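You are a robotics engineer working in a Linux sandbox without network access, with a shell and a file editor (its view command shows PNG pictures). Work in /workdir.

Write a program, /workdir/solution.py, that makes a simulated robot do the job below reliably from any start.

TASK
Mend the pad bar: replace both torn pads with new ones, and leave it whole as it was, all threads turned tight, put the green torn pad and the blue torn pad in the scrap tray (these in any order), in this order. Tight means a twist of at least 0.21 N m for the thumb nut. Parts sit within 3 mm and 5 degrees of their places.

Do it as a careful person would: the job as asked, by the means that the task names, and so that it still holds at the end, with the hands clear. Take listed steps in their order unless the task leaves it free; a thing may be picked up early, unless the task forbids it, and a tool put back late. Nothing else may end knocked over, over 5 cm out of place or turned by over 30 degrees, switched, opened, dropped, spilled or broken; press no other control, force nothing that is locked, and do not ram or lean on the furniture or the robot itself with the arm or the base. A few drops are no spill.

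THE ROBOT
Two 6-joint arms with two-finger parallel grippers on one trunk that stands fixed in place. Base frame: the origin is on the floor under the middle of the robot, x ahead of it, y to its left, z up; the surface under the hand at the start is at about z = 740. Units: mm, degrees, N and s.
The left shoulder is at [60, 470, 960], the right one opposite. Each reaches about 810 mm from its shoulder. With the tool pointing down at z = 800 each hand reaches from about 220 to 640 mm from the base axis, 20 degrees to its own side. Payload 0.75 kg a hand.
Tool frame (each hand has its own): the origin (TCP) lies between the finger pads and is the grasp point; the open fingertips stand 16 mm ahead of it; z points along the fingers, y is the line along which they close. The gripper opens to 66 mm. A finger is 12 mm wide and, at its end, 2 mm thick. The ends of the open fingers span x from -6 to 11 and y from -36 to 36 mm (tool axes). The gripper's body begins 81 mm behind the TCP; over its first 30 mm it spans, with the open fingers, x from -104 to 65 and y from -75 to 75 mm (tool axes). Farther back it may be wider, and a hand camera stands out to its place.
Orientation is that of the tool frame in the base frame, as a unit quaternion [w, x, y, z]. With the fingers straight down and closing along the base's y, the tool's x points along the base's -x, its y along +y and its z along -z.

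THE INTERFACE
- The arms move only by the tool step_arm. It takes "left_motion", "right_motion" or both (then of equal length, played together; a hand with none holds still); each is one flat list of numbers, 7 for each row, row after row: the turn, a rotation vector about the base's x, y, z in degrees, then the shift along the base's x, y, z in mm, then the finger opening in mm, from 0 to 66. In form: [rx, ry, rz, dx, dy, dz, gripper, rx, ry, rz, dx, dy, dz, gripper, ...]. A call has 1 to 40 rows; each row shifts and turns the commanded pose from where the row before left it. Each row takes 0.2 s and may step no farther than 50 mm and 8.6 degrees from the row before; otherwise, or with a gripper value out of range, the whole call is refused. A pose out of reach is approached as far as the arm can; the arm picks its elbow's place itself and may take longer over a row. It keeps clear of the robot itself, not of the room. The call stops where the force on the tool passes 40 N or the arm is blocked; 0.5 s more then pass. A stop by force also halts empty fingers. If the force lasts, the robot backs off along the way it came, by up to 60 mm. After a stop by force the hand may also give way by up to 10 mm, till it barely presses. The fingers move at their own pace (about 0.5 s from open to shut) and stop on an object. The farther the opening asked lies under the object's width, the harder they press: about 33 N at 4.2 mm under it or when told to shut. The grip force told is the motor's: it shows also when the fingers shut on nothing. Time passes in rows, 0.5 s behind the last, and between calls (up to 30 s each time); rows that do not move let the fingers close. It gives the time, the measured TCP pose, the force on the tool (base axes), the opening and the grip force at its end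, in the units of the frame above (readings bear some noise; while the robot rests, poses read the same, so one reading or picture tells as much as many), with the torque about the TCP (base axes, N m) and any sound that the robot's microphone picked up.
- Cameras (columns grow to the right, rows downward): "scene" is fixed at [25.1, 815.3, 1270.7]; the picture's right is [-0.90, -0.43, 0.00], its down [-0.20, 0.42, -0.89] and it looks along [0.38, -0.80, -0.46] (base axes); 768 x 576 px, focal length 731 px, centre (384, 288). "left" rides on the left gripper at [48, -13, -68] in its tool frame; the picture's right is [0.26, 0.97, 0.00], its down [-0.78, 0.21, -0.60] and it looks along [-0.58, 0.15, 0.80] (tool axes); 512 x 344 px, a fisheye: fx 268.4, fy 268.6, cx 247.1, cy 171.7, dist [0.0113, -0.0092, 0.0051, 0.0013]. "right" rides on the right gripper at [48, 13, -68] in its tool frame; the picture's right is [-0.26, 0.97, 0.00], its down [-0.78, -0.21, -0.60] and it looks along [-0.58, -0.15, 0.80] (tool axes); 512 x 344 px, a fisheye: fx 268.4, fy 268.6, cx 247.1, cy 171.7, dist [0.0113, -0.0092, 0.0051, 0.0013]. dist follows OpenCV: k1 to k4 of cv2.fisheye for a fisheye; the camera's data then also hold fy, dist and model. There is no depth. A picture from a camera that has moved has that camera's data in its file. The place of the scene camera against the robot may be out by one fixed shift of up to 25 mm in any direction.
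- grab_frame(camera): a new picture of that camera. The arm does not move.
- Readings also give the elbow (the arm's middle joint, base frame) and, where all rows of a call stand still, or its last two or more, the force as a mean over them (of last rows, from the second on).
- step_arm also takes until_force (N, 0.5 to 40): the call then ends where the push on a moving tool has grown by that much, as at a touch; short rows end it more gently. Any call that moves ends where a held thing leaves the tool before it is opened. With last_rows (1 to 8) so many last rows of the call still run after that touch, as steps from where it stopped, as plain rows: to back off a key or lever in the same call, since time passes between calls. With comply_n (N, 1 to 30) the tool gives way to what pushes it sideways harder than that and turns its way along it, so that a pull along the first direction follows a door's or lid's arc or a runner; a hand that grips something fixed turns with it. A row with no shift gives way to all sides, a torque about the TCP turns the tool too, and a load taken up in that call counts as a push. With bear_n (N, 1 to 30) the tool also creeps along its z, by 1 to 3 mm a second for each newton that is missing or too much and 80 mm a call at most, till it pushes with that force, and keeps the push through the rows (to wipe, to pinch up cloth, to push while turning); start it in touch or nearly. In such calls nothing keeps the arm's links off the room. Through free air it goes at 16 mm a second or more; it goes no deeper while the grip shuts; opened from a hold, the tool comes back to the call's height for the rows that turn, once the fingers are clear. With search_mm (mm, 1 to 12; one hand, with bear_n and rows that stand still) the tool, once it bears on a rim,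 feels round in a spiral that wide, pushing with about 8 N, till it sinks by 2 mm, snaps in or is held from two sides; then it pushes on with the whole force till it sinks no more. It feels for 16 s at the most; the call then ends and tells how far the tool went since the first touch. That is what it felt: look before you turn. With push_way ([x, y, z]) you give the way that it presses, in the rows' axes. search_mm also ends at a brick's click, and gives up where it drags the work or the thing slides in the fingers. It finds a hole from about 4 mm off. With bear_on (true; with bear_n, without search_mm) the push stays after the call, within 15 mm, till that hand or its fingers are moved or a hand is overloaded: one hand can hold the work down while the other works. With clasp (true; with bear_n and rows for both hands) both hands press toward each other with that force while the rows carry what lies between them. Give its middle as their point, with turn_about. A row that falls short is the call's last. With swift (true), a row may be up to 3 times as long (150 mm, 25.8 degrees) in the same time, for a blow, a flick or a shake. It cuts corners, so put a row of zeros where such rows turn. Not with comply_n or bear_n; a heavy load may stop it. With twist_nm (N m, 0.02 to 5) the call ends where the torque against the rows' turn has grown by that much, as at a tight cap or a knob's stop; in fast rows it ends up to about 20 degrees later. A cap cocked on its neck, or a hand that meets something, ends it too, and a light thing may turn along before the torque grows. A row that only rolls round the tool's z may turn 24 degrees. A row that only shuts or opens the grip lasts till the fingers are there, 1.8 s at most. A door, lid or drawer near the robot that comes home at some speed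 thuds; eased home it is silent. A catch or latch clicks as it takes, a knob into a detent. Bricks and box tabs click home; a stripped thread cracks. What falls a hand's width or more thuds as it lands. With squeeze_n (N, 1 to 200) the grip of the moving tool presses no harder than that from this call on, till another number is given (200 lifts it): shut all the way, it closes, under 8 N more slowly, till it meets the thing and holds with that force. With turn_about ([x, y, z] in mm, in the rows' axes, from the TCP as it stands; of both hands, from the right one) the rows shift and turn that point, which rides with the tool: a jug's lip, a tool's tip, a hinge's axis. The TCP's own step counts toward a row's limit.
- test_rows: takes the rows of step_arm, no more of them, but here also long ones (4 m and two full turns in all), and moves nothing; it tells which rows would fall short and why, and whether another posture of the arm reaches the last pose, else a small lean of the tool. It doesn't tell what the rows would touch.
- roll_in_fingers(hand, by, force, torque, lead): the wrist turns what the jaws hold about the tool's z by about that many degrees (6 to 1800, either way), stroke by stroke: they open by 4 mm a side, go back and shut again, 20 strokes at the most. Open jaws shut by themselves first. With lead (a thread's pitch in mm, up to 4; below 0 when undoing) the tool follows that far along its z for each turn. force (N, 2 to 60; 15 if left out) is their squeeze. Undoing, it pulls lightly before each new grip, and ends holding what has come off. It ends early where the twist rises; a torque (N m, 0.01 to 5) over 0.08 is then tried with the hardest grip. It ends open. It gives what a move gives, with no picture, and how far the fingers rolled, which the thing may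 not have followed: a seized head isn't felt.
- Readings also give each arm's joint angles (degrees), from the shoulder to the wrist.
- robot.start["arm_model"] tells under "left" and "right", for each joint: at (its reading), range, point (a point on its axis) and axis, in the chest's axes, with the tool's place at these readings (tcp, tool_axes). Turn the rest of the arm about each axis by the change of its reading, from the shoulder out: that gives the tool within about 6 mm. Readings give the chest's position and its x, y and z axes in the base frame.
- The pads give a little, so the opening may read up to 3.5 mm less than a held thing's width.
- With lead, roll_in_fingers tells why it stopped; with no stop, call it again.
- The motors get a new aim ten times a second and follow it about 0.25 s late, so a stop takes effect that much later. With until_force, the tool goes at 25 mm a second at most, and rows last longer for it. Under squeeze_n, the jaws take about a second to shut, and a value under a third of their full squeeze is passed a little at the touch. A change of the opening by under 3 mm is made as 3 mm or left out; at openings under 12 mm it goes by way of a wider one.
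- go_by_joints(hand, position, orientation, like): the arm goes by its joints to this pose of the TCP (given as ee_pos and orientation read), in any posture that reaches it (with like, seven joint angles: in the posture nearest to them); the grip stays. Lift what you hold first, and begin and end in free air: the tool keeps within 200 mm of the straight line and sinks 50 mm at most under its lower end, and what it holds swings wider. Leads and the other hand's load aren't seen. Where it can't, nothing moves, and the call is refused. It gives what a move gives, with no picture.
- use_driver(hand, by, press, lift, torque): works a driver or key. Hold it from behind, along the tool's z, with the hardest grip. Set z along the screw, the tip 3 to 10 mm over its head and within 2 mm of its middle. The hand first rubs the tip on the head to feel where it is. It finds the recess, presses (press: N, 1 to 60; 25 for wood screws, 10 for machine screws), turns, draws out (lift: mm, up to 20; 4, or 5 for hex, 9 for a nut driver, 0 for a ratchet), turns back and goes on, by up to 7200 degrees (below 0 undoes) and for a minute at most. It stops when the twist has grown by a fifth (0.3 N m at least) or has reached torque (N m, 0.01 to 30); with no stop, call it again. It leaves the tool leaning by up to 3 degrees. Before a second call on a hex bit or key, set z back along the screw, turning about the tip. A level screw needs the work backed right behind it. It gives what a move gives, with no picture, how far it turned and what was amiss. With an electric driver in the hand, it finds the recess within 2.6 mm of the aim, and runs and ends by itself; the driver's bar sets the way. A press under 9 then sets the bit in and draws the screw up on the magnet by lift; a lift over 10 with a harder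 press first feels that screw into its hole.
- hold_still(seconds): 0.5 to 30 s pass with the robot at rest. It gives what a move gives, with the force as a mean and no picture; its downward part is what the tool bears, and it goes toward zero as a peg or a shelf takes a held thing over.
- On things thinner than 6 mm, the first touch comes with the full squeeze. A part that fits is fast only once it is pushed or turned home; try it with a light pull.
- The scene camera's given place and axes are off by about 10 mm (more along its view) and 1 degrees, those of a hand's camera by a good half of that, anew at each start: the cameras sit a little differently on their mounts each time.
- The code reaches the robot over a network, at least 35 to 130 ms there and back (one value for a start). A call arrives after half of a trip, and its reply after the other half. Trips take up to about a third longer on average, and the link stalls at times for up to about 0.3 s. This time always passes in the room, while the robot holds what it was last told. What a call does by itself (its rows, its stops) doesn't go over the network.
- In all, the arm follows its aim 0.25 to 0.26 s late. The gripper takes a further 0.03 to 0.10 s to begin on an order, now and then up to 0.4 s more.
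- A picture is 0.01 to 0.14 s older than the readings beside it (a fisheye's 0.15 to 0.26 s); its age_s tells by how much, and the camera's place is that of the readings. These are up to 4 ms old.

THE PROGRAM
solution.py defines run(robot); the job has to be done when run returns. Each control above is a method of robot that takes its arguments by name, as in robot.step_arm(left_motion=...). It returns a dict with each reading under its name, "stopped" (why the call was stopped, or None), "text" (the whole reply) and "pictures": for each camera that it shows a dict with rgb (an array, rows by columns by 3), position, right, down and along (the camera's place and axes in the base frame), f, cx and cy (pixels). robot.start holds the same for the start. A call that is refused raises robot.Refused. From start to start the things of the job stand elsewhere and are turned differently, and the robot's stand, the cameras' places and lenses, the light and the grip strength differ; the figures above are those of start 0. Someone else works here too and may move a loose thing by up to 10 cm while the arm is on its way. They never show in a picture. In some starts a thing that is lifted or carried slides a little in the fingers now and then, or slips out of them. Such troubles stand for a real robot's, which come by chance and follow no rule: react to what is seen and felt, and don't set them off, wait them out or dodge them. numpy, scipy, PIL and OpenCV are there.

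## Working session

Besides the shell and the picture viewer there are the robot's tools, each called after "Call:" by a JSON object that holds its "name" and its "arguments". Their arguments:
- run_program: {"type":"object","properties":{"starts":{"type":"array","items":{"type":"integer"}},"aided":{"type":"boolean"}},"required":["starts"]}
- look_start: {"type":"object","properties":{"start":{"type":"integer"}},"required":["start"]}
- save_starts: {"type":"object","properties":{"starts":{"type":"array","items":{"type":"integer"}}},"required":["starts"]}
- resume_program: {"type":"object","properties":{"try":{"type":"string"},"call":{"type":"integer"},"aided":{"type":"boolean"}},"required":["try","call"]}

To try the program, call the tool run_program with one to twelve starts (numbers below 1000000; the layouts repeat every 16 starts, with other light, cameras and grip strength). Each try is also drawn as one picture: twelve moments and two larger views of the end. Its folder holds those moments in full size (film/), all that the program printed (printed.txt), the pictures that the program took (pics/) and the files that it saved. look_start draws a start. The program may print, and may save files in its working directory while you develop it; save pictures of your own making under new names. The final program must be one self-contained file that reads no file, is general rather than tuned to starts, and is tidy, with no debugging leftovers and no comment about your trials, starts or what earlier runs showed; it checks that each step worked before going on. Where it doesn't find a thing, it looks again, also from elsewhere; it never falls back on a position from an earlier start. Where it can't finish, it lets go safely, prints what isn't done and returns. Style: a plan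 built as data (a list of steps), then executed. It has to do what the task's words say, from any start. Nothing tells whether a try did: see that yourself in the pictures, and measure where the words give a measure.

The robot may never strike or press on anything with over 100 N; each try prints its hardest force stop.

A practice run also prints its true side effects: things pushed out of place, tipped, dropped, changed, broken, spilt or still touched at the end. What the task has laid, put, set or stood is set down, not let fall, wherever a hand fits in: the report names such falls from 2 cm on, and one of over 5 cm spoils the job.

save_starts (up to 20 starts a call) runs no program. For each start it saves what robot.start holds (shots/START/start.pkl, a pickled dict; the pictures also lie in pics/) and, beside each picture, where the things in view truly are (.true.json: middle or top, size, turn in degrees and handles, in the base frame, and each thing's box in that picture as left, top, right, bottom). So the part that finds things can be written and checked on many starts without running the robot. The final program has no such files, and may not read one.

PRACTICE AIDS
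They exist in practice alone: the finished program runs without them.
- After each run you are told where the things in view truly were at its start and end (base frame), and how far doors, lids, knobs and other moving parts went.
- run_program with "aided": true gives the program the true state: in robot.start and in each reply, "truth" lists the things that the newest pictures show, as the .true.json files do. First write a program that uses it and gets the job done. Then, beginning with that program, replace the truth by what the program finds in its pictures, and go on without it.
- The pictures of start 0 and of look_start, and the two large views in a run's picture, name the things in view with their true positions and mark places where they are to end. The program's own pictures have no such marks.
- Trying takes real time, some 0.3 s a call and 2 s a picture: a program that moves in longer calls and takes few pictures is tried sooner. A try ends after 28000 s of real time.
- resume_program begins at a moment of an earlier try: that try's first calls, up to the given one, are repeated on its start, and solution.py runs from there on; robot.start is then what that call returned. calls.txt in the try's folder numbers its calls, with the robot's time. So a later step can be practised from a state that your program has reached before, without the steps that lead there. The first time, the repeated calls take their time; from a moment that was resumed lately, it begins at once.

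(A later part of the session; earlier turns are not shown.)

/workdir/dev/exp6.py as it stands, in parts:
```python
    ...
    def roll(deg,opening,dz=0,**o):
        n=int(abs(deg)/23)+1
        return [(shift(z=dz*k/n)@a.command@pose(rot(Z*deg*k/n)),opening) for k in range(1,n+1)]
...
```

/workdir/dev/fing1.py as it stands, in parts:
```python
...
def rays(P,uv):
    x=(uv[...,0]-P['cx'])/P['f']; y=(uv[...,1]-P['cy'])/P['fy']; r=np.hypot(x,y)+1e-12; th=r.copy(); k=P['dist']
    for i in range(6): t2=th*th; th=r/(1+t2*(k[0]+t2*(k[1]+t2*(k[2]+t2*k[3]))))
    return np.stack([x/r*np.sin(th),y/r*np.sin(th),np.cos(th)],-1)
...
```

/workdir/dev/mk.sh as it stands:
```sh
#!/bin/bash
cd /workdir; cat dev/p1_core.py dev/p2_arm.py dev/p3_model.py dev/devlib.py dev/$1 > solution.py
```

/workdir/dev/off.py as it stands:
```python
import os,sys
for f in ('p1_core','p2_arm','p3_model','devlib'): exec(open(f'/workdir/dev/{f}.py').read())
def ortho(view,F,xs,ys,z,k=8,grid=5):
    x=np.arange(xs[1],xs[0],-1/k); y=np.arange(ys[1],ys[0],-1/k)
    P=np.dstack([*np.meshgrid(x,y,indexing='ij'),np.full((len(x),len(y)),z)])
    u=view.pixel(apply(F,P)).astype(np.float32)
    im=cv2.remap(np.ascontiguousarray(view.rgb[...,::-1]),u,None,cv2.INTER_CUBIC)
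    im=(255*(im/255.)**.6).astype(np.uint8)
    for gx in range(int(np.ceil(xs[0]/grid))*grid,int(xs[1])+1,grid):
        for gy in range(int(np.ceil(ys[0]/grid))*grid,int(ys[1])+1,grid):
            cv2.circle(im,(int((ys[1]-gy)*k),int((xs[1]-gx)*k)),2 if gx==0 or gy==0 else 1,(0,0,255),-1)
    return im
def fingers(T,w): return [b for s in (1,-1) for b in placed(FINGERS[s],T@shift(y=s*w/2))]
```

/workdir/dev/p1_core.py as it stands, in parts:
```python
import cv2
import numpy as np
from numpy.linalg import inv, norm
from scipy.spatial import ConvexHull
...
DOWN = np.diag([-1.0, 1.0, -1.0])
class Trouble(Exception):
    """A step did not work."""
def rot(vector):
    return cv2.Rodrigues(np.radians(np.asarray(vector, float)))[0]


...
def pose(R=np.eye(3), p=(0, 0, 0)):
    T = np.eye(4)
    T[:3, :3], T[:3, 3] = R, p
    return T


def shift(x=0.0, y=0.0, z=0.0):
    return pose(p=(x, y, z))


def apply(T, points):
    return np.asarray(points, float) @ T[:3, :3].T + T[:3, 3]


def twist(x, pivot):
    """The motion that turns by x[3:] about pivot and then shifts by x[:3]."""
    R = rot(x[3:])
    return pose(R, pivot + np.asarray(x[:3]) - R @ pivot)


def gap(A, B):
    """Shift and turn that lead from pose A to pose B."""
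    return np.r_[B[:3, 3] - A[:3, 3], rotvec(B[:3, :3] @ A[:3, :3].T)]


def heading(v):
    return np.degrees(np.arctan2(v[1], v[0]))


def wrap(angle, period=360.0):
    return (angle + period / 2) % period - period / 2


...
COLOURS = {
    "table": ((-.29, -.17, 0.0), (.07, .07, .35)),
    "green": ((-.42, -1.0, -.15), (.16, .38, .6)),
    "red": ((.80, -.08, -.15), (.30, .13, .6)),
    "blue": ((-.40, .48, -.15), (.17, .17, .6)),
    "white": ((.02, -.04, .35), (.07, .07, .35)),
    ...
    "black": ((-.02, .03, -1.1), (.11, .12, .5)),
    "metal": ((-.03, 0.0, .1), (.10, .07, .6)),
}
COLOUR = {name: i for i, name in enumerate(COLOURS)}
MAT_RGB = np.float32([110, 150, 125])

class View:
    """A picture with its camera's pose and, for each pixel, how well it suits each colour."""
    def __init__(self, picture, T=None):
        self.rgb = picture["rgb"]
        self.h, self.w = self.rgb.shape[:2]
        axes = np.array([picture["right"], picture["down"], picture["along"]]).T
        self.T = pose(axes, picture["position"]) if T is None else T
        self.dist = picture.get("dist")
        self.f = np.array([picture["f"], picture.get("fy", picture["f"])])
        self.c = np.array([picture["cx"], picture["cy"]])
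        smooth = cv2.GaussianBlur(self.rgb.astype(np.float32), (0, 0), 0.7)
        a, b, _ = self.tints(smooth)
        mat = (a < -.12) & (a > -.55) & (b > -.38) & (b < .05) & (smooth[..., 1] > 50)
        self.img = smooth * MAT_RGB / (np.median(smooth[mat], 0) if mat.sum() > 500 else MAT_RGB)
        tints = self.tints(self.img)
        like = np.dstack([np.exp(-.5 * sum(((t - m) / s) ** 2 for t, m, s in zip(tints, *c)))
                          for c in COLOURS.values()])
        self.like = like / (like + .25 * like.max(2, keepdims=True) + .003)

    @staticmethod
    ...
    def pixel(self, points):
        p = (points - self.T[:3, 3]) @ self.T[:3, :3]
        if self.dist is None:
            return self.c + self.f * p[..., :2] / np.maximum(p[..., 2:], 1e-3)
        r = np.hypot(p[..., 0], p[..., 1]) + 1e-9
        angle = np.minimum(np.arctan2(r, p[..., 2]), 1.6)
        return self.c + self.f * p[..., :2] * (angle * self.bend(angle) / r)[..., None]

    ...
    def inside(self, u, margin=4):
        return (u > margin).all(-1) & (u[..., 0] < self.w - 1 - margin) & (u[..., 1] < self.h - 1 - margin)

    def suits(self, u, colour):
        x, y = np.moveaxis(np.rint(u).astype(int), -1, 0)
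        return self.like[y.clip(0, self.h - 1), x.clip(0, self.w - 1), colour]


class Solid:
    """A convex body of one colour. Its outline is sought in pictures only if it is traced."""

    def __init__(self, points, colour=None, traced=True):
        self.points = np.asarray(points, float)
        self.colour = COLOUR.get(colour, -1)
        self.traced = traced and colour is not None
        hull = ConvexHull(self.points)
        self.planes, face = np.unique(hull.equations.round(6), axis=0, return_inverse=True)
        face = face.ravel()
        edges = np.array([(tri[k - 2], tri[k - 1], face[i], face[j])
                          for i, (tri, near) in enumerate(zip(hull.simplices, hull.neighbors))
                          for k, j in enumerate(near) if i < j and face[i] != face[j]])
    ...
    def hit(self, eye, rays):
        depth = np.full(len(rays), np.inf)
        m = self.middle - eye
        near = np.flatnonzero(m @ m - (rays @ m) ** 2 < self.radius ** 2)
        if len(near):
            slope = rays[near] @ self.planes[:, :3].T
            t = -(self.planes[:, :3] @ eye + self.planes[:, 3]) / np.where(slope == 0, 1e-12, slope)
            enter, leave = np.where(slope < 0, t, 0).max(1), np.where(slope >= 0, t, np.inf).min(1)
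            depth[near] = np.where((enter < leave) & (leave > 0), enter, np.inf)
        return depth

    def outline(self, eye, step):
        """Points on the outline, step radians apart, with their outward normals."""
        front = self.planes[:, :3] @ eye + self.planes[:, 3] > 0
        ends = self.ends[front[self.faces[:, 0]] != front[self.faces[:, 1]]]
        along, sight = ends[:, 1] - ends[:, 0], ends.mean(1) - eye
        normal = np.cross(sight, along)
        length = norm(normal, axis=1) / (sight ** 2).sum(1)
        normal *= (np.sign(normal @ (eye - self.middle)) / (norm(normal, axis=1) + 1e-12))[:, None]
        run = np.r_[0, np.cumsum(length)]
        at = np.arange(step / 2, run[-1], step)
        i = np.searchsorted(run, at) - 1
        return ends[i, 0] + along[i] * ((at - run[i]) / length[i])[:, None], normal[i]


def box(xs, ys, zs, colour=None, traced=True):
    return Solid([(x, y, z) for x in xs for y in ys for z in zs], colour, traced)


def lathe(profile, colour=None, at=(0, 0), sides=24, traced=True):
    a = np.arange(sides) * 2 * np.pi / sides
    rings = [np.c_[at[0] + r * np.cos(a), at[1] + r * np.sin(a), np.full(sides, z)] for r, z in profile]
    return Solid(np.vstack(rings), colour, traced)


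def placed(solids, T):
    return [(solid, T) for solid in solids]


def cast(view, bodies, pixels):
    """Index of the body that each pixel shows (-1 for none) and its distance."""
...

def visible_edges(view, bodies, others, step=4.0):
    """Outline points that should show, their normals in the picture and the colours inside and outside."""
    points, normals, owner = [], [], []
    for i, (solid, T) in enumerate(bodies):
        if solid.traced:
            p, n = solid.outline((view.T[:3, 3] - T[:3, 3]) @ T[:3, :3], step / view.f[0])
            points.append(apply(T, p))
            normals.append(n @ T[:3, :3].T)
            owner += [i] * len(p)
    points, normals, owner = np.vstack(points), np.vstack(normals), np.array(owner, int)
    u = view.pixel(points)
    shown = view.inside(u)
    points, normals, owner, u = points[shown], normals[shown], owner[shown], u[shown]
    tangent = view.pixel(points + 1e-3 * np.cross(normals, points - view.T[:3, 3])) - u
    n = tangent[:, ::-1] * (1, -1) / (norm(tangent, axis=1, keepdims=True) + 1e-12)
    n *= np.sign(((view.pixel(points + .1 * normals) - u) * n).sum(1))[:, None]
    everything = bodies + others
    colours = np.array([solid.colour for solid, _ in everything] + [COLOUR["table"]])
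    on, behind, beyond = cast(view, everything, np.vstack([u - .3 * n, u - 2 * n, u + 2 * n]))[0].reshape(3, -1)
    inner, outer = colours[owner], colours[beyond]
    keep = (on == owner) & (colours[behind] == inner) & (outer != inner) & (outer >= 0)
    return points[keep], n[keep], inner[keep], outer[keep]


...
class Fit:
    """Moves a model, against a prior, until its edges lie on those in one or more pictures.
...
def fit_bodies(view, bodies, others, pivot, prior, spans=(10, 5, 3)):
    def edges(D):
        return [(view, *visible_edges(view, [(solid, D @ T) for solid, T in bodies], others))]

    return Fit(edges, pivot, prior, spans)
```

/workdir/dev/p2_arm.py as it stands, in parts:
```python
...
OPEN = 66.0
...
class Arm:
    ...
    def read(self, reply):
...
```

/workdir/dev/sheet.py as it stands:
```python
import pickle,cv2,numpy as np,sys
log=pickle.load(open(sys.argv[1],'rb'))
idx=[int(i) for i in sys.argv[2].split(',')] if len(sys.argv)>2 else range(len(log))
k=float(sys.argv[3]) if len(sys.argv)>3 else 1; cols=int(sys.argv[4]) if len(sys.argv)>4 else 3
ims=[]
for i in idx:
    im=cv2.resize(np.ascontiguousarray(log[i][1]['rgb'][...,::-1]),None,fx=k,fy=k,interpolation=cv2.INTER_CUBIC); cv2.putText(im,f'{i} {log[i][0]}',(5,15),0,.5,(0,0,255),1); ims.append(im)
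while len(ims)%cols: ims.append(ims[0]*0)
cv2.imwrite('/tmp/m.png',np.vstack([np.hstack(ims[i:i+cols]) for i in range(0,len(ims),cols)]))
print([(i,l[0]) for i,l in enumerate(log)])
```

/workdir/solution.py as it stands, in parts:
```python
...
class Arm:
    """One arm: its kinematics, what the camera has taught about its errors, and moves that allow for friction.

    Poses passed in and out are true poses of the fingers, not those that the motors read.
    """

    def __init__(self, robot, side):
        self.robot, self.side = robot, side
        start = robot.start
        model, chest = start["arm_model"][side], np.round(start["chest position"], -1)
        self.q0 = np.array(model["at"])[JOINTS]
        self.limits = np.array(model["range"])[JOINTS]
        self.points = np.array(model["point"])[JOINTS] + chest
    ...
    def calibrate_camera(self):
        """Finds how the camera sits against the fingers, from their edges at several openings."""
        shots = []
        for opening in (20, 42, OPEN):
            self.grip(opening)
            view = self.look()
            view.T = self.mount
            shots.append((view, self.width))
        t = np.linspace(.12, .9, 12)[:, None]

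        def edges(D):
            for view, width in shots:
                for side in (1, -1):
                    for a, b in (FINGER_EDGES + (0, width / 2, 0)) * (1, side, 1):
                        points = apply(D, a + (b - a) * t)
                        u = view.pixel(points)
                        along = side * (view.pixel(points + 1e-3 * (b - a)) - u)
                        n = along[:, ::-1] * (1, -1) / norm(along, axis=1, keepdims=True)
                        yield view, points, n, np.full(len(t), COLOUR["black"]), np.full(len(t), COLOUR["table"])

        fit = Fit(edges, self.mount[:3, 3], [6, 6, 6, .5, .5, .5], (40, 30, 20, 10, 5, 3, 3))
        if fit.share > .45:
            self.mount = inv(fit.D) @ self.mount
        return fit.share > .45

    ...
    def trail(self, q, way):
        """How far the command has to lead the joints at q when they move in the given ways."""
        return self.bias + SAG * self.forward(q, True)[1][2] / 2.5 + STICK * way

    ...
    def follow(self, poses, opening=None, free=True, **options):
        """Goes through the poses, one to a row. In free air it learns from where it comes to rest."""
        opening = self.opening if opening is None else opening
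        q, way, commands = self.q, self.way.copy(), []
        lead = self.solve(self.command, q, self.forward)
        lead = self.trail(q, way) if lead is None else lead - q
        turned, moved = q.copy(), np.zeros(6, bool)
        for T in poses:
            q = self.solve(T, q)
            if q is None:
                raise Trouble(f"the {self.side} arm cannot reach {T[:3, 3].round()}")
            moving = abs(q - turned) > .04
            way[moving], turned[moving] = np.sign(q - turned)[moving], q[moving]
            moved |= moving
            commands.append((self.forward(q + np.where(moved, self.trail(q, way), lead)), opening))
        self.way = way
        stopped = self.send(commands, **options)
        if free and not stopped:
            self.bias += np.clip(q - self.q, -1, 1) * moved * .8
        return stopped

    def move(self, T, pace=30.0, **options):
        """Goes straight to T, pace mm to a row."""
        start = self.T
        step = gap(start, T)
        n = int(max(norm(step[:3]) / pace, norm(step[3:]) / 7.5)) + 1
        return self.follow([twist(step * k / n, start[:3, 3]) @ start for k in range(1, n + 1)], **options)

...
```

View /tmp/m.png

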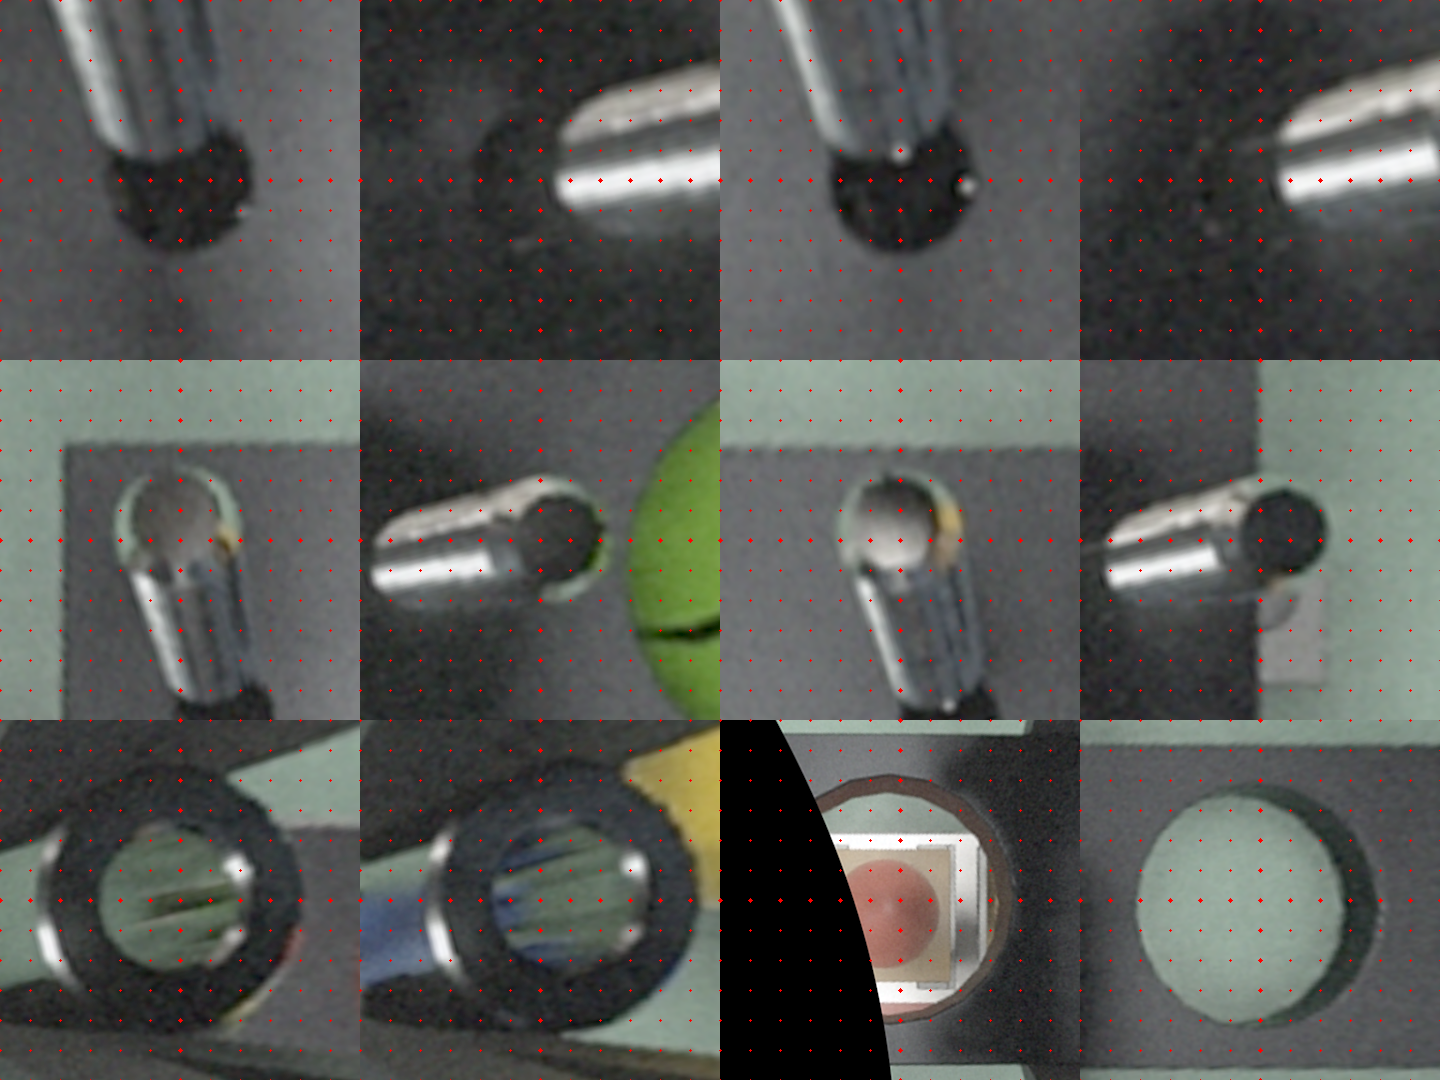

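```bash
cd /workdir
mkdir -p dev/old; cp dev/p1_core.py dev/p2_arm.py dev/p3_model.py dev/old/
python3 - <<'EOF'
s=open('/workdir/dev/p1_core.py').read()
s=s.replace('''import cv2
import numpy as np
''','''from dataclasses import dataclass
from itertools import product

import cv2
import numpy as np
''')
s=s.replace('''def twist(x, pivot):''','''def yawed(angle):
    return pose(rot(Z * angle))


def twist(x, pivot):''')
s=s.replace('''    "metal": ((-.03, 0.0, .1), (.10, .07, .6)),
}
COLOUR = {name: i for i, name in enumerate(COLOURS)}''','''    "metal": ((-.03, 0.0, .1), (.10, .07, .6)),
    "chrome": ((-.02, .01, -.4), (.08, .07, 1.1)),
}
COLOUR = {name: i for i, name in enumerate([*COLOURS, "any"])}''')
s=s.replace('''        self.like = like / (like + .25 * like.max(2, keepdims=True) + .003)
''','''        self.like = np.dstack([like / (like + .25 * like.max(2, keepdims=True) + .003), np.full_like(a, .8)])
        self.clear = np.ones((self.h // 4, self.w // 4), bool)
''')
s=s.replace('''    def suits(self, u, colour):''','''    def mask(self, bodies):
        """Marks the part of the picture that these bodies hide."""
        rows, columns = np.indices(self.clear.shape)
        hidden = cast(self, bodies, np.c_[columns.ravel(), rows.ravel()] * 4 + 1.5)[0] >= 0
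        self.clear = cv2.dilate(hidden.reshape(rows.shape).astype(np.uint8), np.ones((3, 3))) == 0

    def shows(self, u):
        x, y = np.moveaxis((u / 4).astype(int), -1, 0)
        return self.inside(u) & self.clear[y.clip(0, self.h // 4 - 1), x.clip(0, self.w // 4 - 1)]

    def suits(self, u, colour):''')
s=s.replace('''        return (u > margin).all(-1) & (u[..., 0] < self.w - 1 - margin) & (u[..., 1] < self.h - 1 - margin)''',
'''        lit = norm((u - self.c) / self.f, axis=-1) < 1.08
        return lit & (u > margin).all(-1) & (u[..., 0] < self.w - 1 - margin) & (u[..., 1] < self.h - 1 - margin)''')
s=s.replace('''    """A convex body of one colour. Its outline is sought in pictures only if it is traced."""

    def __init__(self, points, colour=None, traced=True):
        self.points = np.asarray(points, float)''','''    """A convex body of one colour, with upright bores (y, radius). Only a traced outline is sought in pictures."""

    def __init__(self, points, colour=None, traced=True, bores=()):
        self.points, self.bores = np.asarray(points, float), bores''')
s=s.replace('''            depth[near] = np.where((enter < leave) & (leave > 0), enter, np.inf)
        return depth
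''','''            met = (enter < leave) & (leave > 0)
            for y, radius in self.bores:
                off = [norm((eye + rays[near] * end[:, None] - Y * y)[:, :2], axis=1) for end in (enter, leave)]
                met &= np.maximum(*off) > radius
            depth[near] = np.where(met, enter, np.inf)
        return depth

    def distance(self, points):
        return (points @ self.planes[:, :3].T + self.planes[:, 3]).max(1)
''')
s=s.replace('''        along, sight = ends[:, 1] - ends[:, 0], ends.mean(1) - eye
        normal = np.cross(sight, along)
        length = norm(normal, axis=1) / (sight ** 2).sum(1)
        normal *= (np.sign(normal @ (eye - self.middle)) / (norm(normal, axis=1) + 1e-12))[:, None]
''','''        outward = ends.mean(1) - self.middle
        for (y, radius), z in product(self.bores, (self.points[:, 2].min(), self.points[:, 2].max())):
            rim = ring(radius, z, 36, (0, y))
            ends = np.vstack([ends, np.stack([rim, np.roll(rim, 1, 0)], 1)])
            outward = np.vstack([outward, (0, y, z) - rim])
        along, sight = ends[:, 1] - ends[:, 0], ends.mean(1) - eye
        normal = np.cross(sight, along)
        length = norm(normal, axis=1) / (sight ** 2).sum(1)
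        normal *= (np.sign((normal * outward).sum(1)) / (norm(normal, axis=1) + 1e-12))[:, None]
''')
s=s.replace('''def box(xs, ys, zs, colour=None, traced=True):
    return Solid([(x, y, z) for x in xs for y in ys for z in zs], colour, traced)


def lathe(profile, colour=None, at=(0, 0), sides=24, traced=True):
    a = np.arange(sides) * 2 * np.pi / sides
    rings = [np.c_[at[0] + r * np.cos(a), at[1] + r * np.sin(a), np.full(sides, z)] for r, z in profile]
    return Solid(np.vstack(rings), colour, traced)
''','''def grid(xs, ys, zs):
    return np.array(list(product(xs, ys, zs)), float)


def ring(radius, z, count, at=(0, 0)):
    a = np.arange(count) * 2 * np.pi / count
    return np.c_[at[0] + radius * np.cos(a), at[1] + radius * np.sin(a), np.full(count, z)]


def box(xs, ys, zs, colour=None, **options):
    return Solid(grid(xs, ys, zs), colour, **options)


def lathe(profile, colour=None, at=(0, 0), sides=24, **options):
    return Solid(np.vstack([ring(radius, z, sides, at) for radius, z in profile]), colour, **options)
''')
s=s.replace('''def visible_edges(view''','''def clearance(points, bodies, limit=40.0):
    """How near the points come to the bodies (at most limit)."""
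    for solid, T in bodies:
        near = norm(points - apply(T, solid.middle), axis=1) < solid.radius + max(limit, 0)
        if near.any():
            limit = min(limit, solid.distance((points[near] - T[:3, 3]) @ T[:3, :3]).min())
    return limit


def visible_edges(view''')
s+='''

def layer(views, cells, z, colour):
    """For each picture, how well the cells at height z suit a colour, and whether it shows them."""
    points = np.dstack([cells, np.full(cells.shape[:2], z)])
    pixels = [view.pixel(points) for view in views]
    return (np.array([view.suits(u, COLOUR[colour]) for view, u in zip(views, pixels)]),
            np.array([view.shows(u) for view, u in zip(views, pixels)]))


def plane(low, high, step):
    return np.dstack(np.meshgrid(*(np.arange(a, b, step) for a, b in zip(low, high)), indexing="ij")).astype(float)


def search(views, marks, low, high, z, yaws, step, allowed=None):
    """The level pose between low and high at which groups of coloured marks suit the pictures best, and its score."""
    edge = int(max(norm(points[:, :2], axis=1).max() for _, points in marks) / step) + 2
    cells = plane(np.subtract(low, edge * step), np.add(high, edge * step), step)
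    inner = cells[edge:-edge, edge:-edge]
    layers = {}
    for colour, points in marks:
        for height in set(points[:, 2]):
            like, shown = layer(views, cells, z + height, colour)
            layers[colour, height] = ((like * shown).sum(0) + .02) / (shown.sum(0) + .1)
    usable = 1 if allowed is None else allowed(inner)
    best = (None, -1)
    for yaw in yaws:
        score = usable
        for colour, points in marks:
            steps = np.rint(apply(yawed(yaw), points)[:, :2] / step).astype(int) + edge
            score = score * sum(layers[colour, height][i:i + inner.shape[0], j:j + inner.shape[1]]
                                for (i, j), height in zip(steps, points[:, 2])) / len(points)
        score = cv2.GaussianBlur(score, (3, 3), 0) ** (1 / len(marks))
        if score.max() > best[1]:
            best = shift(*inner[np.unravel_index(score.argmax(), score.shape)], z) @ yawed(yaw), score.max()
    return best
'''
open('/workdir/dev/p1_core.py','w').write(s)
EOF
cat > dev/p3_model.py <<'EOF'
# ---------------------------------------------------------------- the things (origins under their middles)

TABLE_Z = 740.0
BASE_TOP, PLATE_SEAT, SPACER_SEAT, NUT_SEAT, STUD_TOP = 20.0, 32.0, 40.0, 64.0, 76.0
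THREAD, PITCH = 7.5, 1.25
STUD_Y = {"left": 142.0, "right": -142.0}
SLOT_Y = {"green": 96.0, "red": 32.0, "white": -32.0, "blue": -96.0}
DOME = [(20.1, 12), (19.2, 19), (17.9, 25), (16.2, 30.9), (14.0, 36), (11.5, 40.3), (8.5, 43.4), (5.1, 45.35), (.1, 46)]
BOTH = (-1, 1)


@dataclass
class Kind:
    solids: list
    marks: list                   # groups of (colour, points) by which it is found
    period: float = 360           # the turn after which it looks the same
    berth: float = 8              # the room that hands keep from it
    pinch: tuple = (3.5, 12, 0)   # x and z of the point between the fingers that takes it, and its height on it
    grips: tuple = ()             # the hand's turns against it
    opening: float = OPEN
    width: tuple = (0, 0)         # what the opening may read when it is held
    entry: float = 0              # how far above its seat in the bar it first meets a rim

    def __post_init__(self):
        self.points = np.vstack([solid.points for solid in self.solids])
        self.radius = norm(self.points[:, :2], axis=1).max()
        self.height = self.points[:, 2].max()


def around(x, y, z):
    return np.vstack([grid((-x, x), (-.7 * y, 0, .7 * y), [z]), grid((-.7 * x, 0, .7 * x), (-y, y), [z])])


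def pad(colour, torn=False):
    solids = [box((-24, 24), (-24, 24), (0, 12), "wood"), lathe(DOME, colour)]
    if torn:
        solids = [solids[0], lathe(DOME[:4], colour), lathe([(16.2, 30.9)] + DOME[4:], "any", traced=False)]
    marks = [(colour, ring(15, 16, 8)), ("black" if torn else colour, ring(4, 41, 6)),
             ("wood", grid((-20, 20), (-20, 20), [12])), ("table", around(31, 31, 6))]
    return Kind(solids, marks, 90, pinch=(3.5, 12, 7.5), grips=(0, 90, 180, 270), width=(41, 50), entry=3)


BASE = Kind(
    [box((-47.1, 32), (-160.6, 160.6), (19.9, 20), "metal"),
     box((-47.1, 32), (-160.6, 160.6), (0, 19.8), "table", traced=False)]
    + [box((-44, -33.1), (y - 20, y + 20), (20.1, 20.2), colour, traced=colour != "white") for colour, y in SLOT_Y.items()]
    + [box((-11.4, 11.4), (s * 160.6, s * 181), (3.1, 3.2), "metal") for s in BOTH]
    + [box((-27.5, 27.5), (y + s * 24.7, y + s * 27.5), (20, 23), "metal", traced=False)
       for y in SLOT_Y.values() for s in BOTH]
    + [lathe([(4, 20), (4, 75), (3, 76)], at=(0, y), sides=12) for y in STUD_Y.values()],
    [("red", np.vstack([ring(9, 80, 4, (0, y)) for y in STUD_Y.values()] + [ring(8, 50, 4, (0, SLOT_Y["red"]))])),
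     ("white", ring(8, 50, 4, (0, SLOT_Y["white"]))), ("black", grid((-19, 19), (-125, -64, 0, 64, 125), [40])),
     ("table", grid((-68, 52), (-140, -70, 0, 70, 140), [20]))],
    berth=1.5)
PLATE = Kind(
    [box((-26.9, 26.9), (-158, 158), (0, 8), "black", bores=[(y, 20.7) for y in SLOT_Y.values()])],
    [("black", grid((-17, 0, 17), (-150, -128, -64, 0, 64, 128, 150), [8])),
     ("table", grid((-8, 8), SLOT_Y.values(), [4])), ("table", around(38, 168, 4))],
    180, 3, (3.5, 12, 5), (0, 180), OPEN, (50, 57), STUD_TOP - PLATE_SEAT)
SPACER = Kind(
    [lathe([(9, 23.9), (9, 24)], "chrome"), lathe([(5, 24.1), (5, 24.2)], "any"), lathe([(9, 0), (9, 23.8)], "table", traced=False)],
    [("chrome", ring(7, 24, 10)), ("table", ring(13, 24, 10))],
    0, 4, (3.5, 12, 10), tuple(range(0, 360, 15)), 36, (13, 20), STUD_TOP - SPACER_SEAT)
NUT = Kind(
    [lathe([(13.7, 8.6), (13.7, 19)], "red"), lathe([(4.15, 19.6), (4.15, 19.7)], "black"), lathe([(7, 0), (7, 8.6)])]
    + [lathe([(4.93, 8.6), (4.93, 19)], "red", 10.9 * rot(Z * a)[:2, 0], 12) for a in range(30, 390, 60)],
    [("red", ring(9, 17, 8)), ("red", apply(yawed(30), ring(14.3, 19, 6))), ("table", ring(23, 14, 10))],
    60, 4, (.7, 11, 8.6), tuple(range(30, 390, 60)), 44, (24, 33), STUD_TOP - NUT_SEAT - THREAD)
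TRAY = Kind(
    [box((-82, 82), (-57, 57), (0, 4), "yellow", traced=False)]
    + [box((s * 82, s * 85), (-50, 50), (0, 30), "yellow") for s in BOTH]
    + [box((-75, 75), (s * 57, s * 60), (0, 30), "yellow") for s in BOTH]
    + [Solid([(s * x, t * y, z) for x, y in ((75, 60), (72, 57), (82, 47), (85, 50), (82, 57)) for z in (0, 30)],
             "yellow", False) for s in BOTH for t in BOTH],
    [("yellow", around(78, 53, 30)), ("table", around(96, 71, 26))],
    180, 3)
TRAY_FLOOR = 4.0
LEAFLET = Kind(
    [Solid([(x, y, z) for x, z in ((-96, 0), (57, 265), (96, 0)) for y in (-210, 210)], "white")],
    [("white", np.vstack([grid([-96 + z * 153 / 265], np.linspace(-200, 200, 11), [z]) for z in (8, 70, 140)])),
     ("table", grid([-106], np.linspace(-200, 200, 9), [0])), ("table", grid((-90, -70), (-222, 222), [0]))],
    berth=15)


class Thing:
    def __init__(self, name, kind, seat=None):
        self.name, self.kind, self.seat = name, kind, seat
        self.T = None        # its pose, once known
        self.seated = False  # it sits at its seat in the bar
        self.firm = False    # it has not stirred since the start, so it serves as a landmark

    def bodies(self, T=None):
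        return placed(self.kind.solids, self.T if T is None else T)


def all_things():
    things = [Thing("bar", BASE, shift()), Thing("plate", PLATE, shift(z=PLATE_SEAT)),
              Thing("tray", TRAY), Thing("leaflet", LEAFLET)]
    for side, y in STUD_Y.items():
        things += [Thing(f"{side} spacer", SPACER, shift(0, y, SPACER_SEAT)), Thing(f"{side} nut", NUT, shift(0, y, NUT_SEAT))]
    for colour, y in SLOT_Y.items():
        seat = shift(0, y, BASE_TOP)
        if colour in ("green", "blue"):
            things += [Thing(f"torn {colour} pad", pad(colour, True), seat), Thing(f"new {colour} pad", pad(colour), seat)]
        else:
            things.append(Thing(f"{colour} pad", pad(colour), seat))
    return {thing.name: thing for thing in things}


EOF
python3 - <<'EOF'
import pickle,numpy as np,glob,json
for s in range(16):
    S=pickle.load(open(f'/workdir/shots/{s}/start.pkl','rb'))
    if s==0:
        m=S['arm_model']['left']; print(m)
    print(s,S['chest position'],S['left_ee_pos'],S['right_ee_pos'],S['left_joint angles'][6],S['right_joint angles'][6])
EOF
ls shots/0 shots/0/pics; df -h /workdir | tail -1
```

```text
{'at': [38.14, -3.04, 0.0, 98.5, 0.04, 85.61, 38.02], 'range': [[-175.0, 175.0], [-104.0, 70.0], [0.0, 0.0], [2.0, 178.0], [-175.0, 175.0], [-105.0, 126.0], [-175.0, 175.0]], 'point': [[60.0, 470.0, -48.0], [60.0, 470.0, 0.0], [60.0, 470.0, 0.0], [94.2, 443.1, 302.7], [250.8, 320.2, 283.7], [329.1, 258.7, 274.2], [327.5, 259.8, 169.5]], 'axis': [[0.0, 0.0, -1.0], [0.6176, 0.7865, 0.0], [0.0, 0.0, 0.0], [0.6176, 0.7865, 0.0], [-0.7829, 0.6148, 0.095], [0.6175, 0.7865, -0.0007], [0.0151, -0.011, 0.9998]], 'slides': [False, False, False, False, False, False, False], 'tcp': [326.2, 260.9, 74.5], 'tool_axes': [[-0.9999, 0.0012, 0.0143], [0.0014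, 0.9999, 0.0109], [-0.0143, 0.011, -0.9998]]}
0 [-0.1, 0.1, 960.0] [326.2, 260.7, 1034.6] [283.9, -49.0, 1054.0] 38.0 61.4
1 [0.1, 0.1, 959.9] [358.7, 326.1, 1055.1] [344.3, -71.1, 978.9] 25.6 54.1
2 [-0.0, 0.0, 959.9] [329.4, 129.4, 1035.6] [383.2, -163.6, 979.8] 51.5 43.2
3 [-0.0, -0.1, 960.0] [343.6, 238.6, 1082.8] [348.2, -47.4, 978.4] 38.9 55.3
4 [0.0, -0.1, 960.0] [336.6, 108.4, 980.3] [314.1, -162.4, 1073.3] 52.3 50.1
5 [0.1, 0.1, 960.0] [356.2, 219.0, 1058.5] [343.0, -76.9, 979.1] 40.1 53.8
6 [0.0, -0.2, 960.1] [369.4, 194.1, 1005.5] [341.7, -87.0, 1020.6] 41.4 53.3
7 [-0.1, 0.2, 960.0] [299.5, 190.2, 1083.5] [281.1, -63.6, 1056.8] 49.3 61.3
8 [0.1, -0.0, 960.0] [341.8, 241.3, 1078.3] [286.9, -17.4, 1032.8] 38.8 62.8
9 [-0.1, 0.1, 960.1] [383.6, 164.9, 979.6] [417.9, -280.2, 1022.9] 43.2 27.7
10 [-0.1, -0.0, 960.1] [323.4, 143.4, 1057.4] [280.1, -69.9, 1049.3] 50.8 60.9
11 [-0.1, 0.0, 960.2] [359.1, 214.2, 1044.6] [267.7, -110.1, 1072.7] 40.3 59.6
12 [0.0, 0.2, 960.1] [389.7, 381.3, 1061.8] [285.7, -35.1, 1061.5] 14.9 62.0
13 [0.2, 0.1, 959.9] [313.8, 164.8, 1050.0] [274.0, -91.7, 1063.4] 50.0 60.2
14 [0.1, -0.1, 960.0] [357.7, 215.1, 1015.9] [272.2, -97.0, 1062.0] 40.2 60.2
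15 [0.1, -0.1, 960.0] [326.1, 135.9, 1002.7] [376.7, -178.0, 980.9] 51.1 42.2
shots/0:
pics
start.pkl

shots/0/pics:
000_left.json
000_left.png
000_left.true.json
000_right.json
000_right.png
000_right.true.json
000_scene.json
000_scene.png
000_scene.true.json
/dev/vda        252G  1.7G   80G   3% /
```

```bash
cd /workdir; cat > dev/p2_arm.py <<'EOF'
# ---------------------------------------------------------------- the arms

JOINTS = [0, 1, 3, 4, 5, 6]
STICK = np.array([.22, .66, .5, .2, .1, .3])  # how far friction lets each joint trail its command
SAG = np.array([0, .158, .072, 0, .043, 0])   # further trail for each mm that a degree of it lifts the hand
REACH = (225.0, 601.0)                        # of the wrist from the shoulder
HAND = 199.7                                  # from the wrist to the TCP
OPEN = 66.0
# Three straight edges of the finger on the +y side, measured from its inner face.
FINGER_EDGES = np.array([[(-1.04, -.08, 16), (8.77, -.08, 16)], [(-23.2, 6.11, -45), (-1.04, -.08, 16)],
                         [(8.77, 1.92, 16), (16.98, 19.88, -25)]])
FINGER_HULLS = [
    [(9.2, -.3, 16.5), (-1.6, -.3, 16.5), (9.2, 2.5, 16.5), (-1.6, 2.5, 16.5), (-34, 8, -75), (18.5, 23, -30),
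     (12, 8, -75), (-20, 40, -75)],
    grid((0, 25), (13, 45), (-75, -31))]
FINGERS = {side: [Solid(np.array(h) * (1, side, 1)) for h in FINGER_HULLS] for side in (1, -1)}
FINGER_POINTS = np.vstack([np.linspace(a, b, 12) for a, b in (
    ((8.8, 0, 16), (14, 6, -45)), ((-1, 0, 16), (-23, 6, -45)), ((4, 2, 16), (0, 28, -45)),
    ((8.8, 2, 16), (21, 28, -45)), ((-1, 2, 16), (-23, 28, -45)))] + [grid((10, 23), (30, 45), [-33])])
BODY_POINTS = np.vstack([grid(np.linspace(-104, 65, 9), np.linspace(-75, 75, 7), [-81]),
                         grid((-135, 70), (-75, 0, 75), (-105, -150)), grid((38, 50, 62), (-25, 0, 25), [-60])])


def hand_points(T, opening):
    fingers = [(FINGER_POINTS + Y * opening / 2) * (1, side, 1) for side in (1, -1)]
    return apply(T, np.vstack(fingers + [BODY_POINTS]))


class Arm:
    """One arm: its kinematics, what the camera has taught about its errors, and moves that allow for friction.

    Poses passed in and out are true poses of the fingers, not those that the motors read.
    """

    def __init__(self, robot, side):
        self.robot, self.side = robot, side
        start = robot.start
        model, chest = start["arm_model"][side], np.round(start["chest position"])
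        self.q0 = np.array(model["at"])[JOINTS]
        self.limits = np.array(model["range"])[JOINTS]
        self.points = np.array(model["point"])[JOINTS] + chest
        self.axes = np.array(model["axis"])[JOINTS]
        self.axes /= norm(self.axes, axis=1, keepdims=True)
        self.home = pose(Rotation.from_matrix(np.array(model["tool_axes"]).T).as_matrix(), model["tcp"] + chest)
        self.outward = np.sign(self.points[1, 1])
        # Errors: six joint zeros, the fingers' frame on the wrist (6), droop with reach (2), the stand (3).
        self.errors = np.zeros(17)
        self.doubt = np.diag(np.array([3, 1.5, 1.8, 3, 3, 2.5, .8, .6, 1.2, .3, .3, .5, .15, .2, 20, 20, 2]) ** 2)
        self.read(start)
        self.q_seen = self.q
        self.mount = inv(self.forward(self.q)) @ View(start["pictures"][side]).T
        self.command = pose(DOWN, self.forward(self.q)[:3, 3] + (1, 0, 8))
        self.bias, self.stick, self.way = np.zeros(6), STICK.copy(), np.zeros(6)
        self.opening = OPEN
        self.rested = True
        self.load, self.hold = None, None  # the thing in the fingers and its pose in them

    # ---- kinematics

    def forward(self, q, jacobian=False):
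        T, axes, points = np.eye(4), [], []
        for axis, point, turn in zip(self.axes, self.points, q - self.q0):
            axes.append(T[:3, :3] @ axis)
            points.append(apply(T, point))
            R = rot(axis * turn)
            T = T @ pose(R, point - R @ point)
        T = T @ self.home
        if not jacobian:
            return T
        return T, np.vstack([np.radians(np.cross(axes, T[:3, 3] - points)).T, np.transpose(axes)])

    def true_pose(self, q, errors=None):
        e = self.errors if errors is None else errors
        reach = norm(self.forward(q)[:2, 3] - self.points[1, :2]) / 100 - 4.5
        q = q + e[:6] + np.r_[0, e[12:14] * reach, 0, 0, 0]
        return shift(*e[14:]) @ self.forward(q) @ pose(rot(e[9:12]), e[6:9])

    def solve(self, T, q, model=None):
        """Joint readings near q that put the fingers at T, or None."""
        scale = np.array([1, 1, 1, 3, 3, 3])
        for _ in range(30):
            miss = gap((model or self.true_pose)(q), T) * scale
            if abs(miss).max() < .01:
                return q
            J = self.forward(q + (0 if model else self.errors[:6]), True)[1] * scale[:, None]
            step = np.linalg.solve(J.T @ J + 1e-3 * np.eye(6), J.T @ miss)
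            q = q + step * min(1, 20 / abs(step).max())
        return None

    @property
    def shoulder(self):
        return self.points[1] + self.errors[14:]

    def span(self, T):
        """From the shoulder to the wrist."""
        return T[:3, 3] - HAND * T[:3, 2] - self.shoulder

    def reaches(self, T):
        span = self.span(T)
        return norm(span[:2]) > REACH[0] and norm(span) < REACH[1]

    def posture(self, T):
        """Joint readings for T that keep away from the limits, or None."""
        if not self.reaches(T):
            return None
        swing = -heading(self.span(T))
        q = self.solve(T, np.array([swing, 25, 75, 0, 75, swing + heading(T[:3, 1]) - 90]))
        if q is None:
            return None
        q[5] = wrap(q[5])
        free = (q > self.limits[:, 0] + 4).all() and (q < self.limits[:, 1] - 4).all()
        return q if free and q[4] > 15 else None

    def within_reach(self, T):
        """T, moved level toward the shoulder or away from it as far as needed."""
        span = self.span(T)
        far = norm(span[:2])
        fit = np.clip(far, REACH[0] + 1, np.sqrt((REACH[1] - 1) ** 2 - span[2] ** 2))
        return shift(*span[:2] * (fit / far - 1)) @ T

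    @property
    def T(self):
        return self.true_pose(self.q)

    @property
    def p(self):
        return self.T[:3, 3]

    def read(self, reply):
        q = np.array(reply[self.side + "_joint angles"])[JOINTS]
        T, J = self.forward(q, True)
        J, miss = J[:3] / .04, (reply[self.side + "_ee_pos"] - T[:3, 3]) / .04
        self.q = q + np.linalg.solve(J.T @ J + np.eye(6) / .03 ** 2, J.T @ miss)
        self.width = reply[self.side + "_width"]
        self.force = np.array(reply[self.side + "_force"])
        self.torque = np.dot(reply[self.side + "_moment"], -T[:3, 2])

    # ---- camera and calibration

    def look(self):
        if not self.rested:
            self.read(self.robot.hold_still(seconds=.5))
            self.rested = True
        view = View(self.robot.grab_frame(camera=self.side)["pictures"][self.side], self.T @ self.mount)
        view.mask(self.bodies())
        return view

    def fingers(self):
        T = self.T
        return [b for side in (1, -1) for b in placed(FINGERS[side], T @ shift(y=side * self.width / 2))]

    def bodies(self):
        return self.fingers() + (self.load.bodies(self.T @ self.hold) if self.load else [])

    def calibrate_camera(self):
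        """Finds how the camera sits against the fingers, from their edges at several openings."""
        shots = []
        for opening in (20, 42, OPEN):
            self.grip(opening)
            view = self.look()
            view.T = self.mount
            shots.append((view, self.width))
        t = np.linspace(.12, .9, 12)[:, None]

        def edges(D):
            for (view, width), side in product(shots, (1, -1)):
                for a, b in (FINGER_EDGES + Y * width / 2) * (1, side, 1):
                    points = apply(D, a + (b - a) * t)
                    along = side * (view.pixel(points + 1e-3 * (b - a)) - view.pixel(points))
                    n = along[:, ::-1] * (1, -1) / norm(along, axis=1, keepdims=True)
                    yield view, points, n, np.full(len(t), COLOUR["black"]), np.full(len(t), COLOUR["table"])

        fit = Fit(edges, self.mount[:3, 3], [6, 6, 6, .5, .5, .5], (40, 30, 20, 10, 5, 3, 3))
        if fit.share > .6:
            self.mount = inv(fit.D) @ self.mount
        return fit.share > .6

    def realign(self, D):
        """Takes it that all that was reckoned so far truly lies moved by the level motion D."""
        self.errors[14:16] += (apply(D, self.shoulder) - self.shoulder)[:2]
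        self.errors[0] -= heading(D[:3, 0])

    def localise(self, view, landmarks, others, spans):
        """Refines the arm's errors from a picture of landmarks; gives how far that moved the hand, or None."""
        travel = min(abs(self.q - self.q_seen).max(), 60) / 60
        self.doubt = self.doubt + np.diag(np.r_[[.04, .04, .06, .08, .08, .08], [.15] * 3, [0] * 8] ** 2) * travel
        self.q_seen, T = self.q, self.T
        H = np.column_stack([gap(T, self.true_pose(self.q, self.errors + e)) * 100 for e in np.eye(17) * .01])
        spread = H @ self.doubt @ H.T
        loose = 2 * spread + np.diag(np.array([1.5, 1.5, 1.5, .6, .6, .6]) ** 2)
        fit = fit_bodies(view, landmarks, others, T[:3, 3], loose, spans)
        if fit.found < 40 or fit.share < .45:
            return None
        noise = inv(fit.info * .3 + inv(loose) * .01) + np.diag(np.array([.15, .15, .2, .08, .08, .08]) ** 2)
        seen = -np.linalg.solve(fit.info + inv(loose) * .01, (fit.info + inv(loose)) @ fit.x)
        gain = self.doubt @ H.T @ inv(spread + noise)
        self.errors = self.errors + gain @ seen
        self.doubt = self.doubt - gain @ H @ self.doubt
        view.T = self.T @ self.mount
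        return norm(self.p - T[:3, 3])

    # ---- motion

    def trail(self, q, way):
        """How far the command has to lead the joints at q when they move in the given ways."""
        return self.bias + SAG * self.forward(q, True)[1][2] + self.stick * way

    def send(self, commands, opening, **options):
        """Plays commanded poses, a row or more each."""
        rows, last = [], self.command
        for T in commands:
            step = gap(last, T)
            spin = norm(np.cross(step[3:], last[:3, 2])) + norm(step[:3]) < 1e-3
            n = int(max(norm(step[:3]) / 45, norm(step[3:]) / (23.9 if spin else 8.4))) + 1
            rows += [[*step[3:] / n, *step[:3] / n, np.clip(opening, 0, OPEN)]] * n
            last = T
        self.opening, self.rested = opening, False
        for i in range(0, len(rows), 40):
            reply = self.robot.step_arm(**{self.side + "_motion": np.ravel(rows[i:i + 40]).tolist()}, **options)
            self.read(reply)
            if reply["stopped"]:
                self.way[:] = 0
                self.command = self.forward(self.q)
                raise Trouble(f"the {self.side} arm was {reply['stopped']}")
        self.command = last

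    def follow(self, postures, free=True, opening=None, **options):
        """Goes through the postures, one to a row. In free air it learns from where it comes to rest."""
        lead = self.solve(self.command, self.q, self.forward)
        lead = self.trail(self.q, self.way) if lead is None else lead - self.q
        commands, turned, moved = [], self.q.copy(), np.zeros(6, bool)
        for q in postures:
            moving = abs(q - turned) > .04
            self.way[moving], turned[moving] = np.sign(q - turned)[moving], q[moving]
            moved |= moving
            commands.append(self.forward(q + np.where(moved, self.trail(q, self.way), lead)))
        self.send(commands, self.opening if opening is None else opening, **options)
        if free:
            short = np.clip(postures[-1] - self.q, -.8, .8) * moved
            self.bias += .45 * short
            self.stick = np.clip(self.stick + .2 * short * self.way, .4 * STICK, 2 * STICK)

    def trace(self, poses, **options):
        postures = [self.q]
        for T in poses:
            q = self.solve(T, postures[-1])
            if q is None or (q < self.limits[:, 0]).any() or (q > self.limits[:, 1]).any():
                raise Trouble(f"the {self.side} arm cannot reach {T[:3, 3].round()}")
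            postures.append(q)
        self.follow(postures[1:], **options)

    def move(self, T, pace=15.0, **options):
        """Goes straight to T, pace mm to a row."""
        start = self.T
        step = gap(start, T)
        n = int(max(norm(step[:3]) / pace, norm(step[3:]) / 7.5)) + 1
        self.trace([twist(step * k / n, start[:3, 3]) @ start for k in range(1, n + 1)], **options)

    def settle(self, T, within=1.2, tries=3):
        for _ in range(tries):
            miss = gap(self.T, T)
            if norm(miss[:3] * (1, 1, .6)) < within and norm(miss[3:]) < .6 * within:
                return
            self.move(T)

    def trim(self, T, point, within=.3, tries=5):
        """Lines up a point that rides with the hand, and the heading, by the wrist alone: it sticks the least."""
        for _ in range(tries):
            now, J = self.T, self.forward(self.q + self.errors[:6], True)[1]
            miss = np.r_[(apply(T, point) - apply(now, point))[:2], gap(now, T)[5]]
            if norm(miss[:2]) < within and abs(miss[2]) < .6 * within:
                return
            J[:3] += np.radians(np.cross(J[3:].T, now[:3, :3] @ point)).T
            self.follow([self.q + np.r_[0, 0, 0, np.linalg.solve(J[[0, 1, 5], 3:], miss)]])

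    def roll(self, by):
        """Turns the last joint alone; above 0 is anticlockwise from above."""
        n = int(abs(by) / 23) + 1
        self.way[5] = np.sign(by)
        self.send([self.command @ yawed(-by * k / n) for k in range(1, n + 1)], self.opening)

    def grip(self, opening):
        self.send([self.command] * 2, opening)


EOF
cat > dev/devlib.py <<'EOF'
import pickle, time
np.set_printoptions(precision=2, suppress=True, linewidth=200)
def draw(view, bodies, others=(), k=2):
    im = cv2.resize(np.ascontiguousarray(view.rgb[..., ::-1]), None, fx=k, fy=k, interpolation=cv2.INTER_CUBIC)
    if bodies:
        for u in view.pixel(visible_edges(view, list(bodies), list(others), 3)[0]):
            cv2.circle(im, tuple(np.rint((u + .5) * k - .5).astype(int)), 1, (255, 0, 255), -1)
    return im
class Spy:
    def __init__(s, robot, n=0): s.r = robot; s.n = n; s.start = robot.start; s.Refused = robot.Refused; s.last = None; s.truth = robot.start.get('truth'); s.t = robot.start.get('t', 0)
    def __getattr__(s, name):
        def call(**k):
            s.n += 1; r = getattr(s.r, name)(**k); s.last = r
            if name == 'grab_frame': s.truth = r.get('truth'); s.picture = r['pictures'][k['camera']]
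            else: s.t = r.get('t', s.t)
            return r
        return call
def brief(r,side='left'):
    return ' | '.join(l for l in r['text'].split('\n') if not l.startswith(('right_' if side=='left' else 'left_','chest')) and 'elbow' not in l and 'orient' not in l and 'joint' not in l)
EOF
cat > dev/exp7.py <<'EOF'
def run(robot):
    robot=Spy(robot); rng=np.random.default_rng(0)
    L,R=Arm(robot,'left'),Arm(robot,'right')
    R.move(pose(DOWN,(280,-430,1000)),30); a=L
    for p,lean in (((300,300,900),0),((400,100,900),0),((440,20,860),0),((515,40,880),16),((300,500,860),0)):
        T=pose(rot(Z*-60)@rot(Y*lean)@DOWN,p); T=a.within_reach(T); a.move(shift(z=15)@a.within_reach(shift(z=15)@T)@shift(z=15),30); print(p,'span %.0f'%norm(a.span(T)),a.q)
        for k in range(3):
            G=shift(*rng.normal(0,2,2),-3*k)@T
            a.move(G,5); e0=gap(a.T,G)[:3]; n=robot.n
            a.settle(G); e1=gap(a.T,G)[:3]; n1=robot.n-n
            a.trim(G,Z*18); e2=apply(G,Z*18)-apply(a.T,Z*18); n2=robot.n-n-n1; r2=gap(a.T,G)[3:]
            H=shift(z=-4)@a.T; a.move(H,1.5); e3=apply(G,Z*18)-apply(a.T,Z*18)
            print('  ',e0,n1,e1,n2,e2,r2,'down',e3[:2],'%.1f'%(a.p[2]-H[2,3]))
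            a.move(shift(z=10)@G)
    print(a.bias,a.stick)
    T=pose(DOWN,(300,520,800)); a.move(T,opening=10); a.settle(T)
    try: a.move(shift(z=-90)@T,6,free=False)
    except Trouble as e: print(e); print(brief(robot.last))
    print(a.p); a.send([a.command]*3,10); print(a.p,a.force); a.send([shift(z=40)@a.command]*3,10); print(gap(a.T,a.command),a.force, 'expected',gap(a.T,a.forward(a.q+a.trail(a.q,np.array([0,-1,0,0,0,0])))))
    a.move(T); print(gap(T,a.T)); a.settle(T)
    try: a.move(shift(z=-90)@T,3,free=False,until_force=14)
    except Trouble as e: print(e); print(brief(robot.last))
    print(a.p); a.send([a.command]*3,10); print(a.p,a.force); a.move(T); print(gap(T,a.T))
EOF
dev/mk.sh exp7.py
```

```text
(no output)
```

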